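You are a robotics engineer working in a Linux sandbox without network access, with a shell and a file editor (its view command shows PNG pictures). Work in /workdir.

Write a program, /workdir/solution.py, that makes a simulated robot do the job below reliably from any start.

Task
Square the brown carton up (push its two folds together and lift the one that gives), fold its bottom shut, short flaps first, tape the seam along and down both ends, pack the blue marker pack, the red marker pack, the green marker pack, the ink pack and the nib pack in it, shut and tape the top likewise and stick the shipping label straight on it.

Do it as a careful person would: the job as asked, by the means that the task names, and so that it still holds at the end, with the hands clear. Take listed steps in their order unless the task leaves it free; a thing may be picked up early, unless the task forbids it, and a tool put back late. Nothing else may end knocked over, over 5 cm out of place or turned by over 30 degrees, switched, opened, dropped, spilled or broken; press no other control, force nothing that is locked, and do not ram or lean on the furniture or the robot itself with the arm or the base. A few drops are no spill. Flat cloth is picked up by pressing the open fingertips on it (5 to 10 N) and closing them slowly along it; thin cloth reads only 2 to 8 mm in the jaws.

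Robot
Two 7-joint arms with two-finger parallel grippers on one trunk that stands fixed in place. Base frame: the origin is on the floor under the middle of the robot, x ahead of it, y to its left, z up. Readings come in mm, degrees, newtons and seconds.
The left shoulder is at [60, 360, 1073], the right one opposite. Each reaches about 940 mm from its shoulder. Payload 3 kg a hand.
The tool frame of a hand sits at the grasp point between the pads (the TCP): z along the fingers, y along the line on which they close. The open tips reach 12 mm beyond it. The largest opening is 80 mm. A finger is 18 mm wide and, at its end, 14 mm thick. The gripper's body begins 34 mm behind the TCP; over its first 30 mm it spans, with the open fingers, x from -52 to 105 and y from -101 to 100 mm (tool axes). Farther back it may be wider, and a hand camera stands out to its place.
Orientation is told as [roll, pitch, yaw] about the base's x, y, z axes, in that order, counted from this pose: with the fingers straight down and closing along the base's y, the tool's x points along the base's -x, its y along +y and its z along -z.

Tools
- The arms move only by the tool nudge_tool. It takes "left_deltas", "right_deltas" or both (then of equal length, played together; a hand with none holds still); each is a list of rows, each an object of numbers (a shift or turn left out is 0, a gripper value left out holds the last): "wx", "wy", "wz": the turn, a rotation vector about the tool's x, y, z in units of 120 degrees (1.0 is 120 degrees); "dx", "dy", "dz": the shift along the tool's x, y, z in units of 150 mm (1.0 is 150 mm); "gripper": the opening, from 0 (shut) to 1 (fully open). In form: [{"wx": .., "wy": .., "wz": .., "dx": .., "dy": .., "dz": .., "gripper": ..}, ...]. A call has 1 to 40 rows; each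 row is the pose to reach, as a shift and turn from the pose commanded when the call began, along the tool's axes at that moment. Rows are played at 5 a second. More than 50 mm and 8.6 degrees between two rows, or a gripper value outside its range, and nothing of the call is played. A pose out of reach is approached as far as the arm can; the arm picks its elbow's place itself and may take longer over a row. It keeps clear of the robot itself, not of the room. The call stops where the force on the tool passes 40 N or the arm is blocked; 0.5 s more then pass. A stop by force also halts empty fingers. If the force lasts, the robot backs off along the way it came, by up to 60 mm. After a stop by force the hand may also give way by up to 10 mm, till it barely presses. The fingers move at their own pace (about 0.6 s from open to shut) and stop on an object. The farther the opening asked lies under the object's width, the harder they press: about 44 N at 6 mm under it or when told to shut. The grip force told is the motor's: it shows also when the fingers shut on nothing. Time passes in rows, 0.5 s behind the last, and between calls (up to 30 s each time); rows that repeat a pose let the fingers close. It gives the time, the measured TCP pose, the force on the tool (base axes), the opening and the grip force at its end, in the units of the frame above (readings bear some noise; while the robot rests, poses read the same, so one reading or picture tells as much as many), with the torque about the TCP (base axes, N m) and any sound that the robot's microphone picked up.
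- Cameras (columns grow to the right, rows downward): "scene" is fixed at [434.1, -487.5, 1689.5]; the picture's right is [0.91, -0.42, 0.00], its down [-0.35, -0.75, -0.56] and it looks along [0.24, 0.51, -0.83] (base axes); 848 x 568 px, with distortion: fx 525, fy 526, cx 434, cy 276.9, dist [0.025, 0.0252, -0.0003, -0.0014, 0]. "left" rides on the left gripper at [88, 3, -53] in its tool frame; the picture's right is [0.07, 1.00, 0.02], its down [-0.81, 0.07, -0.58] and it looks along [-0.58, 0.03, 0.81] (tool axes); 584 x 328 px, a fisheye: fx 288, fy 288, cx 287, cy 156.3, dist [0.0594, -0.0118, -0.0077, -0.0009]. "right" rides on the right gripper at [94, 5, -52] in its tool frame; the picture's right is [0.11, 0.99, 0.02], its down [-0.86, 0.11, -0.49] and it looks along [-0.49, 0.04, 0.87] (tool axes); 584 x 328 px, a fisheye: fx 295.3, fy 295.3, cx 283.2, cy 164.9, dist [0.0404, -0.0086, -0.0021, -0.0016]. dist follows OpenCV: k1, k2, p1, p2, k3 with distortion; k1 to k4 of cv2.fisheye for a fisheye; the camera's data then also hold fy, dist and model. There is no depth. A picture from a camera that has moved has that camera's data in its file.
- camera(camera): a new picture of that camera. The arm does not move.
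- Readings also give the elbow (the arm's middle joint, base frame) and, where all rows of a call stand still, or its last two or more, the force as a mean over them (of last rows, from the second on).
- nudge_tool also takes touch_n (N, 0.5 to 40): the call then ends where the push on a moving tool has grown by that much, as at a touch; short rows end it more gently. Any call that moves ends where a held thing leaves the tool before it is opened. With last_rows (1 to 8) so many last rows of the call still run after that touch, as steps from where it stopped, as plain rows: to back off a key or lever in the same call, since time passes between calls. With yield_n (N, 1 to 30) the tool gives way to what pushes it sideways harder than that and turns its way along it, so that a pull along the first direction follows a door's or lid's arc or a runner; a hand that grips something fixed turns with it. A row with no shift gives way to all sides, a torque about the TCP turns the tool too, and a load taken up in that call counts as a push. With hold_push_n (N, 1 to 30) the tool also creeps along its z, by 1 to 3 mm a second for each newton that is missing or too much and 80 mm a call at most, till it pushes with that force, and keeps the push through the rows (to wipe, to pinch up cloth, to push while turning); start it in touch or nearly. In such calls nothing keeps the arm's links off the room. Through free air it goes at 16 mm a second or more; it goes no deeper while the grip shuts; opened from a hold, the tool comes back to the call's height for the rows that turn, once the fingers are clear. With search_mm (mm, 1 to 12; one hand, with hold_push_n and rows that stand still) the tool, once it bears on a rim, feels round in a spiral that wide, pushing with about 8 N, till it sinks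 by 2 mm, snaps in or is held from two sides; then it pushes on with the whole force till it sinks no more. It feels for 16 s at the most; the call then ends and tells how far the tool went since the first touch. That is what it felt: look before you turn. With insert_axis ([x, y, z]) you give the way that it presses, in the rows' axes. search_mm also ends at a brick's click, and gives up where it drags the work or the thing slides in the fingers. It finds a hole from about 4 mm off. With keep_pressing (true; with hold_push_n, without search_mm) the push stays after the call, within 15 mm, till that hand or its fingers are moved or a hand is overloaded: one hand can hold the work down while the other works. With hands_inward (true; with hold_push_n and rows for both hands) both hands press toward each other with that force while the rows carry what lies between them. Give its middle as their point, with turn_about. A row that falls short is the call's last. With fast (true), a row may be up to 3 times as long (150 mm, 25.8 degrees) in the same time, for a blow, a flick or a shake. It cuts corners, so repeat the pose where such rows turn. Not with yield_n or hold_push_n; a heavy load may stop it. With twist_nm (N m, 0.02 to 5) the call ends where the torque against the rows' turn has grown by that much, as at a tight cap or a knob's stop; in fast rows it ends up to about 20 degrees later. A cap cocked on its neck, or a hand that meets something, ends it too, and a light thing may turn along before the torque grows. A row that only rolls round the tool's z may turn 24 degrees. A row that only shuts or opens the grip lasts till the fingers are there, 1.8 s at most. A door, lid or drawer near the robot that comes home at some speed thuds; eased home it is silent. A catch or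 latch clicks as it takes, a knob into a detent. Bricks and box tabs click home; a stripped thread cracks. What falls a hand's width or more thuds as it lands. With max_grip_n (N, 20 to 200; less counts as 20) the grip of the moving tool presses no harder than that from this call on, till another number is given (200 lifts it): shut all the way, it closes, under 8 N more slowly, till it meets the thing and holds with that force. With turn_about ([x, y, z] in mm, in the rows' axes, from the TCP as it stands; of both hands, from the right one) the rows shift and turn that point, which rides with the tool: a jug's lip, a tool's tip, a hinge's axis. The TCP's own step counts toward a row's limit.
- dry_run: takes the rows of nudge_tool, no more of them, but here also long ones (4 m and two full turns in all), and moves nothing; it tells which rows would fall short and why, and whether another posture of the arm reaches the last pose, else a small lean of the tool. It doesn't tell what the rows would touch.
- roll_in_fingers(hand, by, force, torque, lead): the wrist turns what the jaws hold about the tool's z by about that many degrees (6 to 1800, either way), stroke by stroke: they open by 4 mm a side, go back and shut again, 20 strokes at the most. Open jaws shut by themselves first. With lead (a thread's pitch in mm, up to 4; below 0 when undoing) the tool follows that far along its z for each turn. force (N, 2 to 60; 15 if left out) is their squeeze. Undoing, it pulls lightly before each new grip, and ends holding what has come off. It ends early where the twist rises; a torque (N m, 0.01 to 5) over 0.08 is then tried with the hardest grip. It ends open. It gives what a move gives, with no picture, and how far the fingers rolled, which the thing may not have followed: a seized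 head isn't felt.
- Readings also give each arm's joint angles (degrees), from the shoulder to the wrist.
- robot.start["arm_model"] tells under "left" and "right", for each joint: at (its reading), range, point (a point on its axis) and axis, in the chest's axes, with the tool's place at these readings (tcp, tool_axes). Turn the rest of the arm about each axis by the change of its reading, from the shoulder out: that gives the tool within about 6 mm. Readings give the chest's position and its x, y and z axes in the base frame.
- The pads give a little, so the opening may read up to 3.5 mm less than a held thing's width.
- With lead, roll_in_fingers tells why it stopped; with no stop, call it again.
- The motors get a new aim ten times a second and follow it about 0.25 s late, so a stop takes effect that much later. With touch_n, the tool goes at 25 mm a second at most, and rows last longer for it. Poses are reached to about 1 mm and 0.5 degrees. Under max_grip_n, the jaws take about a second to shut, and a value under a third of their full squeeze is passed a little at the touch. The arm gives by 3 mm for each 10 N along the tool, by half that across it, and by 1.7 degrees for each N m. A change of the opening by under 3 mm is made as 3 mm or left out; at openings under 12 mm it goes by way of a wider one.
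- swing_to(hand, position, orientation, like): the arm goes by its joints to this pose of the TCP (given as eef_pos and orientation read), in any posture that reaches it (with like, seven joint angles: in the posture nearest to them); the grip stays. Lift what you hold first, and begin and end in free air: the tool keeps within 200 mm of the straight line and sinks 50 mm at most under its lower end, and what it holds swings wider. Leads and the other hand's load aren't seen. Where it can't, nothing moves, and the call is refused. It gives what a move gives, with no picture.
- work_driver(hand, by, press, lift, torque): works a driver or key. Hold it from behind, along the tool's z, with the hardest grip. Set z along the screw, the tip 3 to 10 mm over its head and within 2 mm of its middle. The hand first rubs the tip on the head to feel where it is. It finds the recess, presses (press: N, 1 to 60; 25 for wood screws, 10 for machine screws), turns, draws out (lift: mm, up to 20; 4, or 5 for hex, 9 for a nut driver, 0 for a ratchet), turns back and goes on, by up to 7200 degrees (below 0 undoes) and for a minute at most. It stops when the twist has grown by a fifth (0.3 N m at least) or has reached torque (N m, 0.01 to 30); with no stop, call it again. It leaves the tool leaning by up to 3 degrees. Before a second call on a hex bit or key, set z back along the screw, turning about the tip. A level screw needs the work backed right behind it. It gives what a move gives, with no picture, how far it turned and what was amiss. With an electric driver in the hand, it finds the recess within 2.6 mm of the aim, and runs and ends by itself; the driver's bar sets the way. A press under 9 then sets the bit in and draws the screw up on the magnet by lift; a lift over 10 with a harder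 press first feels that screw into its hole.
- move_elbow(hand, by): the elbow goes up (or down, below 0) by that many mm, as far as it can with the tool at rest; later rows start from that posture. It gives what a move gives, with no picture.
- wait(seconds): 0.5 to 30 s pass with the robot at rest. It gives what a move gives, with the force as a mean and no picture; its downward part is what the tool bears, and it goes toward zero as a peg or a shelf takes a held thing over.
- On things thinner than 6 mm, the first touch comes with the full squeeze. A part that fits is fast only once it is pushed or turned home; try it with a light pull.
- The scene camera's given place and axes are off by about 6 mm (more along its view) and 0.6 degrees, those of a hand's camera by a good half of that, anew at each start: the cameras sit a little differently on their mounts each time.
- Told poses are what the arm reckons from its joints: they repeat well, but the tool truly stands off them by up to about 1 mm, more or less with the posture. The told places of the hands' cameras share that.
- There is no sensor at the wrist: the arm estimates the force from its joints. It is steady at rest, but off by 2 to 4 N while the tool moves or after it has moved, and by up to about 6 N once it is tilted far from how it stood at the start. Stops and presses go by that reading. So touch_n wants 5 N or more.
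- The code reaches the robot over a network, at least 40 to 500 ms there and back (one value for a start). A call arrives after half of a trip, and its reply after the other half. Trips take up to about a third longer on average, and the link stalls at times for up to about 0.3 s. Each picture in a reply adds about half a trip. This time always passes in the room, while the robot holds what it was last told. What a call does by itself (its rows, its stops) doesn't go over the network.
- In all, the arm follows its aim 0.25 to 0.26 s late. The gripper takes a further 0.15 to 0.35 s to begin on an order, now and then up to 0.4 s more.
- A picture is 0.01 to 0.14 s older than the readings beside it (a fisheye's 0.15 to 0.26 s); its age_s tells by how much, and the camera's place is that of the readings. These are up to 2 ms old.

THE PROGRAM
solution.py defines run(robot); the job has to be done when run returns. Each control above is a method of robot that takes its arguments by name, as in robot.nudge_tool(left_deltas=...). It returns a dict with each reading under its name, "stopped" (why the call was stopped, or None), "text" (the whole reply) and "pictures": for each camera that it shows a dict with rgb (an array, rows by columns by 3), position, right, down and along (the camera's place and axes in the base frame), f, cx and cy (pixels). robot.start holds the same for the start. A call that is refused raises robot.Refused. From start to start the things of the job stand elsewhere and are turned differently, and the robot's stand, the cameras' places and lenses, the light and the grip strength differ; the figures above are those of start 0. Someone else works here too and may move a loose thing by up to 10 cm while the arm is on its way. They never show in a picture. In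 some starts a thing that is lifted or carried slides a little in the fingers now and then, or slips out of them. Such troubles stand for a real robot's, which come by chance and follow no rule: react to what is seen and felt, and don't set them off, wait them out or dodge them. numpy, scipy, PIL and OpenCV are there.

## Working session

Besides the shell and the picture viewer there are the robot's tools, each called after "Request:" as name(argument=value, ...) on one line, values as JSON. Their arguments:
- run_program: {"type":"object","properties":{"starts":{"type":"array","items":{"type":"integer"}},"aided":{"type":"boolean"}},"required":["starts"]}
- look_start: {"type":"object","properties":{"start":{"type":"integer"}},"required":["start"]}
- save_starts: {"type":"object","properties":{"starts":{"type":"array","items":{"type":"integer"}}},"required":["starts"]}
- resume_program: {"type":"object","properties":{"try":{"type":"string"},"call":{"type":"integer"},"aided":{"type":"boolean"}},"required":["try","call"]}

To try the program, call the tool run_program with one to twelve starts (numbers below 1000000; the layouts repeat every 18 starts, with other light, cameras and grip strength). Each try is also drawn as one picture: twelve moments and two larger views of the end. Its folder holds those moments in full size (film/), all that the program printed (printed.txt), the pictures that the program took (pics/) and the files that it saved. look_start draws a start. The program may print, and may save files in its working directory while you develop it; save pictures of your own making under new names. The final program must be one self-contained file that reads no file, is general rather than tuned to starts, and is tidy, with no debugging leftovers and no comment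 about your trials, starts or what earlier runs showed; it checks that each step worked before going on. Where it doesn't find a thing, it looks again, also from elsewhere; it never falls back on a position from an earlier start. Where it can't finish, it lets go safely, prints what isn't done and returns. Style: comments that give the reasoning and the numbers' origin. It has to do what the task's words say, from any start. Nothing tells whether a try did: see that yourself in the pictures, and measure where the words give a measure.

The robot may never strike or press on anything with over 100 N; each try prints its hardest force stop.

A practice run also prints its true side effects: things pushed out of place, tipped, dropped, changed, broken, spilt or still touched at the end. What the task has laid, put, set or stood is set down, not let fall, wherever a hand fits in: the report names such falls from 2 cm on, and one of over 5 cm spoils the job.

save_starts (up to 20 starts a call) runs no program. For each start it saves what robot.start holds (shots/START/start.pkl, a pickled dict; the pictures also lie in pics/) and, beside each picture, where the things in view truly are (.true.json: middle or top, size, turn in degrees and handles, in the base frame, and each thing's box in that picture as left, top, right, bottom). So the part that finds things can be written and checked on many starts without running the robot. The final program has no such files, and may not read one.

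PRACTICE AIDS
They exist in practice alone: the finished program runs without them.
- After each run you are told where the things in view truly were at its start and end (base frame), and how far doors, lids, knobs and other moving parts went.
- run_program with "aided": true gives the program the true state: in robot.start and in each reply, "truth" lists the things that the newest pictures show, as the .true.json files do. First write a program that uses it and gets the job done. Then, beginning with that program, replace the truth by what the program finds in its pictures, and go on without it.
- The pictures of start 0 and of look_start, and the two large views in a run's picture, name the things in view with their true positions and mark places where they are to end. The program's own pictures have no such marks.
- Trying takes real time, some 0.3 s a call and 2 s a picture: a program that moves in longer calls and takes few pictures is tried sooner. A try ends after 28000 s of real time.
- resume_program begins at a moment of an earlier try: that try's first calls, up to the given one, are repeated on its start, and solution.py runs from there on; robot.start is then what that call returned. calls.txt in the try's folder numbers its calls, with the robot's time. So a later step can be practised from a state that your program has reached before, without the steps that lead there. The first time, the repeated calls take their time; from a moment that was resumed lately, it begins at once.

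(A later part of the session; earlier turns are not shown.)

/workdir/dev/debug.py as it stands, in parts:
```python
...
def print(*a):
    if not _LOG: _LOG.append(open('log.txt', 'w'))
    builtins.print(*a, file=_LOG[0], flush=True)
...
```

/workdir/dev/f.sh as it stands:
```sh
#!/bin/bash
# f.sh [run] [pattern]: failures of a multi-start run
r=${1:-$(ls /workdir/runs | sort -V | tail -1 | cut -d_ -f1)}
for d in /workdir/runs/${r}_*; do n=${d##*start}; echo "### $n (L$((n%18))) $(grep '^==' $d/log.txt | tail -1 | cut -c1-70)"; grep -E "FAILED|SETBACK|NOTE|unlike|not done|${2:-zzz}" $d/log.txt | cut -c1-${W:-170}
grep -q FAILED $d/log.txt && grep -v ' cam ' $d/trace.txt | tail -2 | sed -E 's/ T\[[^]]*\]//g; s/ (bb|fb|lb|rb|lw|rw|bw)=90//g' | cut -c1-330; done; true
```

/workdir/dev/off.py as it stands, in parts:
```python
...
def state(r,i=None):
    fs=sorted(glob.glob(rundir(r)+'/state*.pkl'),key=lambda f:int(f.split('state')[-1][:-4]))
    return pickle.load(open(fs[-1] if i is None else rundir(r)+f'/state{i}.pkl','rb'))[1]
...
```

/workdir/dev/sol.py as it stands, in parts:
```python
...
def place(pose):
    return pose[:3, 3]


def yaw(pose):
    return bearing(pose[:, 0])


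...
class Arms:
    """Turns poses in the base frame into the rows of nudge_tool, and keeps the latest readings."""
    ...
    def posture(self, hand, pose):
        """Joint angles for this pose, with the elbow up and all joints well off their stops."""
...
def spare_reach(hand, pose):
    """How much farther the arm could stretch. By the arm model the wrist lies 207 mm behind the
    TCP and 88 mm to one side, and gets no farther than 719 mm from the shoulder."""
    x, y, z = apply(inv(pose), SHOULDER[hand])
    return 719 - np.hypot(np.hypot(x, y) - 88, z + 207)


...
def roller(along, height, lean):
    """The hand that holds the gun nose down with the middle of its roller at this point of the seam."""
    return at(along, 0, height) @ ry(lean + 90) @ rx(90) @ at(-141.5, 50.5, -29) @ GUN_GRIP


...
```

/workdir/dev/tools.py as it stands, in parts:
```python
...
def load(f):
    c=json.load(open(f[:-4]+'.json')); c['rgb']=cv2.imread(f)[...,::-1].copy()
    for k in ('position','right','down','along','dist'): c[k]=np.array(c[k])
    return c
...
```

Request:
run_program(starts=[93,103,105], aided=true)

```text
start 93: the program ran to its end; ended at 359 s after 183 calls; force stops 0; side effects: order gun on the floor; picture: runs/077_start93/film.png
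truly, at the start (base frame, mm): brown carton middle [716.0, 184.0, 734.0], turned -79.0 degrees; marker pack middle [692.0, 416.0, 743.0], turned 86.0 degrees; brown carton inside top [672.0, 175.0, 811.0], turned -79.0 degrees; marker pack middle [795.0, 394.0, 743.0], turned 87.0 degrees; marker pack middle [594.0, 438.0, 743.0], turned -84.0 degrees; ink pack middle [865.0, 401.0, 751.0], turned 88.0 degrees; nib pack middle [723.0, 552.0, 751.0], turned 121.0 degrees; shipping label middle [790.0, -374.0, 807.0], turned -77.0 degrees; brown carton back bottom flap middle [659.0, 19.0, 743.0], turned to 0.0 degrees (shut 90.0, open 0.0); brown carton right bottom flap middle [669.0, -14.0, 736.0], turned to -0.0 degrees (shut 90.0, open 0.0); brown carton front bottom flap middle [629.0, 166.0, 734.0], turned to 0.0 degrees (shut 90.0, open 0.0); brown carton back wall middle [746.0, 37.0, 743.0], turned to 178.0 degrees (shut 90.0, open 0.0); brown carton left bottom flap middle [626.0, 201.0, 740.0], turned to 0.0 degrees (shut 90.0, open 0.0); red tape gun middle [787.0, -216.0, 761.0], turned 36.0 degrees
truly, at the end (base frame, mm): brown carton middle [661.0, -11.0, 859.0], turned -15.0 degrees; marker pack middle [692.0, 416.0, 743.0], turned 86.0 degrees; brown carton inside top [681.0, 63.0, 903.0], turned -15.0 degrees; marker pack middle [795.0, 394.0, 743.0], turned 87.0 degrees; marker pack middle [594.0, 438.0, 743.0], turned -84.0 degrees; ink pack middle [865.0, 401.0, 751.0], turned 88.0 degrees; nib pack middle [723.0, 552.0, 751.0], turned 121.0 degrees; shipping label middle [790.0, -374.0, 807.0], turned -77.0 degrees; brown carton front bottom flap middle [668.0, 13.0, 938.0], turned to 40.8 degrees (shut 90.0, open 0.0); label feeder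 middle [815.0, -368.0, 770.0], turned -77.0 degrees; brown carton right bottom flap middle [754.0, 44.0, 908.0], turned to 85.9 degrees (shut 90.0, open 0.0); brown carton front top flap middle [661.0, -11.0, 770.0], turned to 0.6 degrees (shut 90.0, open 0.0); brown carton left bottom flap middle [611.0, 81.0, 907.0], turned to 86.8 degrees (shut 90.0, open 0.0); brown carton back bottom flap middle [698.0, 117.0, 942.0], turned to 32.3 degrees (shut 90.0, open 0.0); brown carton left wall middle [574.0, 92.0, 859.0], turned to 89.2 degrees (shut 90.0, open 0.0); brown carton right top flap middle [790.0, 33.0, 774.0], turned to 0.0 degrees (shut 90.0, open 0.0)
truly, parts that move: brown carton back bottom flap turns from 90 (shut) to 0 (open) degrees: 0 at the start, -2.2 to 83 on the way, 32.3 at the end; brown carton right bottom flap turns from 90 (shut) to 0 (open) degrees: -0 at the start, -0 to 106.3 on the way, 85.9 at the end; brown carton front bottom flap turns from 90 (shut) to 0 (open) degrees: 0 at the start, -0.5 to 82.9 on the way, 40.8 at the end; brown carton back wall turns from 90 (shut) to 0 (open) degrees: 178 at the start, 45 to 178 on the way, 90.8 at the end; brown carton left bottom flap turns from 90 (shut) to 0 (open) degrees: 0 at the start, 0 to 109.8 on the way, 86.8 at the end; brown carton left wall turns from 90 (shut) to 0 (open) degrees: 2 at the start, 2 to 135 on the way, 89.2 at the end; brown carton left top flap turns from 90 (shut) to 0 (open) degrees: 0 at the start, 0 to 0 on the way, 0 at the end; brown carton front top flap turns from 90 (shut) to 0 (open) degrees: 0 at the start, 0 to 1.5 on the way, 0.6 at the end

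start 103: the program ran to its end; ended at 654 s after 304 calls; force stops 0; side effects: none; picture: runs/077_start103/film.png
truly, at the start (base frame, mm): brown carton middle [665.0, 104.0, 733.0], turned -71.0 degrees; marker pack middle [777.0, 362.0, 742.0], turned 91.0 degrees; brown carton inside top [623.0, 90.0, 810.0], turned -71.0 degrees; marker pack middle [700.0, 340.0, 742.0], turned -83.0 degrees; marker pack middle [622.0, 376.0, 742.0], turned 94.0 degrees; ink pack middle [941.0, 374.0, 750.0], turned -127.0 degrees; nib pack middle [845.0, 386.0, 750.0], turned -80.0 degrees; shipping label middle [762.0, -413.0, 807.0], turned -93.0 degrees; brown carton back bottom flap middle [629.0, -66.0, 742.0], turned to 0.0 degrees (shut 90.0, open 0.0); brown carton front bottom flap middle [581.0, 76.0, 733.0], turned to 0.0 degrees (shut 90.0, open 0.0); brown carton left bottom flap middle [573.0, 110.0, 740.0], turned to 0.0 degrees (shut 90.0, open 0.0); brown carton back wall middle [713.0, -38.0, 742.0], turned to 178.0 degrees (shut 90.0, open 0.0); brown carton left wall middle [653.0, 138.0, 740.0], turned to 2.0 degrees (shut 90.0, open 0.0); red tape gun middle [732.0, -240.0, 761.0], turned 41.0 degrees; brown carton back top flap middle [797.0, -9.0, 742.0], turned to 0.0 degrees (shut 90.0, open 0.0); brown carton left top flap middle [734.0, 165.0, 740.0], turned to 0.0 degrees (shut 90.0, open 0.0)
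truly, at the end (base frame, mm): brown carton middle [563.0, 41.0, 784.0], turned 90.0 degrees; marker pack middle [777.0, 362.0, 742.0], turned 91.0 degrees; brown carton inside top [640.0, 40.0, 739.0], turned 90.0 degrees; marker pack middle [700.0, 340.0, 742.0], turned -83.0 degrees; marker pack middle [622.0, 376.0, 742.0], turned 94.0 degrees; ink pack middle [941.0, 374.0, 750.0], turned -127.0 degrees; nib pack middle [845.0, 386.0, 750.0], turned -80.0 degrees; shipping label middle [762.0, -413.0, 807.0], turned -93.0 degrees; brown carton right top flap middle [640.0, 152.0, 869.0], turned to 0.2 degrees (shut 90.0, open 0.0); brown carton front top flap middle [563.0, 41.0, 873.0], turned to 0.0 degrees (shut 90.0, open 0.0); brown carton right wall middle [640.0, 152.0, 784.0], turned to 89.9 degrees (shut 90.0, open 0.0); brown carton left top flap middle [639.0, -72.0, 869.0], turned to 0.1 degrees (shut 90.0, open 0.0)
truly, parts that move: brown carton back bottom flap turns from 90 (shut) to 0 (open) degrees: 0 at the start, -2.3 to 90.3 on the way, 90.2 at the end; brown carton front bottom flap turns from 90 (shut) to 0 (open) degrees: 0 at the start, -1.4 to 90.3 on the way, 90.2 at the end; brown carton left bottom flap turns from 90 (shut) to 0 (open) degrees: 0 at the start, 0 to 107 on the way, 89.9 at the end; brown carton back wall turns from 90 (shut) to 0 (open) degrees: 178 at the start, 45 to 178 on the way, 90.1 at the end; brown carton left wall turns from 90 (shut) to 0 (open) degrees: 2 at the start, 2 to 135 on the way, 89.9 at the end; brown carton back top flap turns from 90 (shut) to 0 (open) degrees: 0 at the start, 0 to 1.7 on the way, 1.3 at the end; brown carton left top flap turns from 90 (shut) to 0 (open) degrees: 0 at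 the start, -5.7 to 0.1 on the way, 0.1 at the end; brown carton front top flap turns from 90 (shut) to 0 (open) degrees: 0 at the start, 0 to 1 on the way, 0 at the end

start 105: the program ran to its end; ended at 745 s after 405 calls; force stops 0; side effects: marker pack was let fall 3 cm into its place; picture: runs/077_start105/film.png
truly, at the start (base frame, mm): brown carton middle [671.0, -29.0, 736.0], turned -89.0 degrees; marker pack middle [611.0, 265.0, 746.0], turned -92.0 degrees; brown carton inside top [627.0, -29.0, 813.0], turned -89.0 degrees; marker pack middle [695.0, 205.0, 746.0], turned -83.0 degrees; marker pack middle [767.0, 248.0, 746.0], turned -87.0 degrees; ink pack middle [890.0, 299.0, 756.0], turned -84.0 degrees; nib pack middle [872.0, 117.0, 756.0], turned -65.0 degrees; shipping label middle [733.0, -499.0, 810.0], turned -97.0 degrees; brown carton back bottom flap middle [584.0, -180.0, 745.0], turned to 0.0 degrees (shut 90.0, open 0.0); brown carton back wall middle [673.0, -179.0, 745.0], turned to 178.0 degrees (shut 90.0, open 0.0); brown carton back top flap middle [762.0, -177.0, 745.0], turned to 0.0 degrees (shut 90.0, open 0.0); brown carton front bottom flap middle [583.0, -30.0, 736.0], turned to 0.0 degrees (shut 90.0, open 0.0); brown carton left bottom flap middle [586.0, 5.0, 743.0], turned to 0.0 degrees (shut 90.0, open 0.0); brown carton left wall middle [671.0, 6.0, 743.0], turned to 2.0 degrees (shut 90.0, open 0.0); red tape gun middle [667.0, -356.0, 764.0], turned 0.0 degrees; brown carton front top flap middle [760.0, -28.0, 736.0], turned to 0.0 degrees (shut 90.0, open 0.0)
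truly, at the end (base frame, mm): brown carton middle [560.0, -105.0, 788.0], turned 92.0 degrees; brown carton inside top [637.0, -102.0, 743.0], turned 92.0 degrees; marker pack middle [607.0, -115.0, 765.0], turned 81.0 degrees; marker pack middle [669.0, -89.0, 777.0], turned -99.0 degrees; ink pack middle [890.0, 299.0, 756.0], turned -84.0 degrees; nib pack middle [872.0, 117.0, 756.0], turned -65.0 degrees; shipping label middle [733.0, -499.0, 810.0], turned -97.0 degrees; brown carton left top flap middle [642.0, -213.0, 872.0], turned to 0.1 degrees (shut 90.0, open 0.0); brown carton front top flap middle [531.0, -106.0, 862.0], turned to -51.1 degrees (shut 90.0, open 0.0); brown carton left wall middle [641.0, -213.0, 787.0], turned to 89.9 degrees (shut 90.0, open 0.0); red tape gun middle [667.0, -356.0, 764.0], turned -1.0 degrees; brown carton left bottom flap middle [640.0, -175.0, 740.0], turned to 89.7 degrees (shut 90.0, open 0.0)
truly, parts that move: brown carton back bottom flap turns from 90 (shut) to 0 (open) degrees: 0 at the start, -2.3 to 90 on the way, 89.9 at the end; brown carton back wall turns from 90 (shut) to 0 (open) degrees: 178 at the start, 45 to 178 on the way, 90.1 at the end; brown carton back top flap turns from 90 (shut) to 0 (open) degrees: 0 at the start, -102.9 to 1.5 on the way, -52.4 at the end; brown carton front bottom flap turns from 90 (shut) to 0 (open) degrees: 0 at the start, -1 to 89.9 on the way, 89.8 at the end; brown carton left bottom flap turns from 90 (shut) to 0 (open) degrees: 0 at the start, 0 to 109.1 on the way, 89.7 at the end; brown carton left wall turns from 90 (shut) to 0 (open) degrees: 2 at the start, 2 to 135 on the way, 89.9 at the end; brown carton front top flap turns from 90 (shut) to 0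 (open) degrees: 0 at the start, -100.2 to 1.3 on the way, -51.1 at the end; brown carton left top flap turns from 90 (shut) to 0 (open) degrees: 0 at the start, -5.8 to 0.1 on the way, 0.1 at the end
```

```bash
cd /workdir; dev/f.sh 077 'heard'
```

```text
### 103 (L13) == end call=304 t=654 real=519 lab[453,125,74,87,0,73,74] c=[563,41,78
  heard r|rr|r|rrrr|rrrrrrr|r|r|s|
  NOTE 260 ['fold_out:1207', 'attempt:716'] right hand out of reach, approached as far as the arm can: row 4 (row 4: the arm would meet the other arm; short by 12.0 mm an
SETBACK 9 260 the arm stopped (out of reach)
  NOTE 278 ['fold_out:1207', 'attempt:716'] right hand out of reach, approached as far as the arm can: row 4 (row 4: the arm would meet the other arm; short by 12.0 mm an
SETBACK 9 278 the arm stopped (out of reach)
  NOTE 296 ['fold_out:1207', 'attempt:716'] right hand out of reach, approached as far as the arm can: row 4 (row 4: the arm would meet the other arm; short by 11.0 mm an
SETBACK 9 296 the arm stopped (out of reach)
not done: folding the long top flaps out, packing the blue marker pack, packing the red marker pack, packing the green marker pack, packing the ink pack, packing the nib 
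### 105 (L15) == end call=405 t=745 real=596 lab[400,80,75,81,0,74,75] c=[560,-105,7
  heard r|rr|r|rrrr|rrrrrrr|r|rr|s|
SETBACK 13 351 the carton does not stand as it should
SETBACK 13 374 the carton does not stand as it should
SETBACK 13 397 the carton does not stand as it should
not done: packing the ink pack, packing the nib pack, folding the short top flaps, folding the long top flaps, turning the top seam to the robot, taping the top, sliding 
### 93 (L3) == end call=183 t=359 real=291 lab[221,-392,75,29,0,75,76] c=[661,-11,
  NOTE 160 ['tape:1108', 'tape_seam:1158'] right hand out of reach, approached as far as the arm can: row 5 (row 5: the arm is stretched; short by 6.0 mm and 7.0 degrees)
  NOTE 162 ['put_gun:1145', 'tape_seam:1161'] right hand out of reach, approached as far as the arm can: row 1 (row 1: the arm is stretched; short by 12.0 mm and 0.0 degr
SETBACK 6 162 the arm stopped (out of reach)
  NOTE 167 ['back_off:730', 'attempt:722'] stopped in row 13 (right hand): the force on the tool changed by as much as was asked; the commanded pose now lies on the row's
  NOTE 169 ['let_go:768', 'back_off:731'] right hand out of reach, approached as far as the arm can: row 2 (row 2: the arm is stretched; short by 7.0 mm and 0.0 degrees)
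  NOTE 170 ['travel:745', 'look:774'] right hand out of reach, approached as far as the arm can: row 2 (row 2: the arm is stretched; short by 35.0 mm and 0.0 degrees)
SETBACK 6 170 the arm stopped (out of reach)
  heard t|t|
  NOTE 176 ['let_go:768', 'back_off:731'] right hand out of reach, approached as far as the arm can: row 1 (row 1: the arm is stretched; short by 12.0 mm and 0.0 degrees)
  NOTE 177 ['travel:745', 'look:774'] right hand out of reach, approached as far as the arm can: row 1 (row 1: the arm is stretched; short by 12.0 mm and 0.0 degrees)
SETBACK 6 177 the arm stopped (out of reach)
  NOTE 183 ['let_go:768', 'back_off:731'] right hand out of reach, approached as far as the arm can: row 1 (row 1: the arm is stretched; short by 12.0 mm and 0.0 degrees)
not done: taping the bottom, tipping the carton, standing the carton on its bottom, folding the long top flaps out, packing the blue marker pack, packing the red marker p
```

```bash
cd /workdir && grep -E 'box:| pack$| pack |confirm' runs/077_start105/log.txt | grep -v '^==' | sed -E 's/ (lw|rw|bw|lb|rb|bb|fb|lt|rt)(=[-0-9]*)?\b//g' | cut -c1-200 | head -24; cd dev; python3 - <<'E'
from off import *
j=state('77',6) if 0 else pickle.load(open('/workdir/runs/077_start93/state6.pkl','rb'))[1]['job']
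B=j['box']; print(place(B),place(j['edge']),yaw(j['edge']))
A=Arms(FakeRobot)
for a in ((140,130,12),(140,130,10),(131,131,12),(115,169,12),(126,173,12),(126,191,8),(116,199,4)):
    P=B@roller(*a); q=A.posture('right',P); print(a,round(spare_reach('right',P)),q)
E
grep -E '^160 ' ../runs/077_start93/trace.txt | cut -c1-150
```

```text
  flat carton: [674,-106,1] m0.98 confirm err [1.7,-1.8,1.9,0.0]
  flat carton: [620,-86,0] m0.99 confirm err [0.6,-0.1,1.9,0.3]
  box: [643,-98,-91] moved [1,3,-1] [-1,1] m0.93 err [0.7,0.3,-0.7,-0.5] 
  box: [650,-87,-90] moved [-11,7,0] [41,34] m0.93 err [1.7,0.4,-0.7,-0.5] 
  box: [650,-97,-16] moved [-1,3,-1] [42,33] m0.93 err [0.2,-0.3,-0.7,-0.6] 
  box: [650,-98,-15] moved [1,0,0] [88,93] m0.94 err [1.0,-0.8,-0.7,0.5] 
  box: [698,-99,180] moved [0,-1,0] [5,10] m0.93 err [1.0,-0.6,1.9,89.8] 
  box: [629,-101,-90] moved [1,-1,0] [4,3] m0.94 err [0.5,-0.5,1.3,-0.4] 
  box: [634,-101,-90] moved [0,5,0] [-52,-55] m0.94 err [0.5,-0.5,1.3,-0.4] bt=-52 ft=-51 
  box: [634,-101,-90] moved [0,0,0] [-52,-55] m0.94 err [0.5,-0.7,1.3,-0.4] bt=-52 ft=-51 
  blue marker pack: [610,263,88] m0.98 confirm err [-0.7,-1.5,0.3,0.3]
  blue marker pack: [671,-101,80] m0.89 pack err [2.7,-3.1,-6.7,0.3]
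  box: [639,-103,-89] moved [2,4,2] [-51,-55] m0.84 err [-0.2,-0.2,1.3,0.2] bt=-52 ft=-51  m[-5,29,19,-11,0,31]
  red marker pack: [694,203,97] m0.99 confirm err [-0.8,-2.0,0.3,-0.1]
  red marker pack: [605,-116,80] m1.0 pack err [-2.2,-1.0,-6.7,-0.7]
  box: [636,-102,-88] moved [-1,-3,1] [-51,-53] m0.74 err [0.2,-0.9,1.3,0.3] bt=-52 ft=-51  m[-4,30,19,-11,0,31] m[12,-30,30,-11,26,53]
  green marker pack: [767,246,93] m0.99 confirm err [0.2,-1.5,0.3,0.5]
  green marker pack: [680,-95,81] m0.99 pack err [13.6,2.3,-6.7,0.2]
[680.   60.  732.4] [550.9   2.7 733.9] 3.0000000000000004
(140, 130, 12) 4 [10.3 70.7 14.7 35.  75.7 56.9 89.8]
(140, 130, 10) 10 [ 9.7 66.3 14.6 42.  78.1 55.8 84.7]
(131, 131, 12) 12 [ 9.6 65.5 14.4 43.6 78.8 55.9 85.8]
(115, 169, 12) 26 [ 9.6 57.  13.4 53.1 81.8 55.2 84.5]
(126, 173, 12) 16 [ 9.8 60.5 13.6 46.8 79.2 55.8 87.8]
(126, 191, 8) 27 [ 9.9 54.6 13.  53.7 81.4 54.5 82.5]
(116, 199, 4) 47 [10.5 47.7 12.  63.3 85.7 53.2 74.9]
160 tape:1108<tape_seam:1158 R[886,4,304] e[-239.0,-248.6,-20.1] F[0,-1,-6] g22.0 T[0.0,0.5,-0.1] q[10,62,-2,30,8,139,-2] c=[661,-11,859],-15,9 G[0,1,
```

```bash
cd /workdir && wc -l dev/src/*.py
```

```text
  100 dev/src/10_geometry.py
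   52 dev/src/15_models.py
  149 dev/src/20_arms.py
  229 dev/src/30_vision.py
  141 dev/src/40_poses.py
  692 dev/src/50_job.py
 1363 total
```

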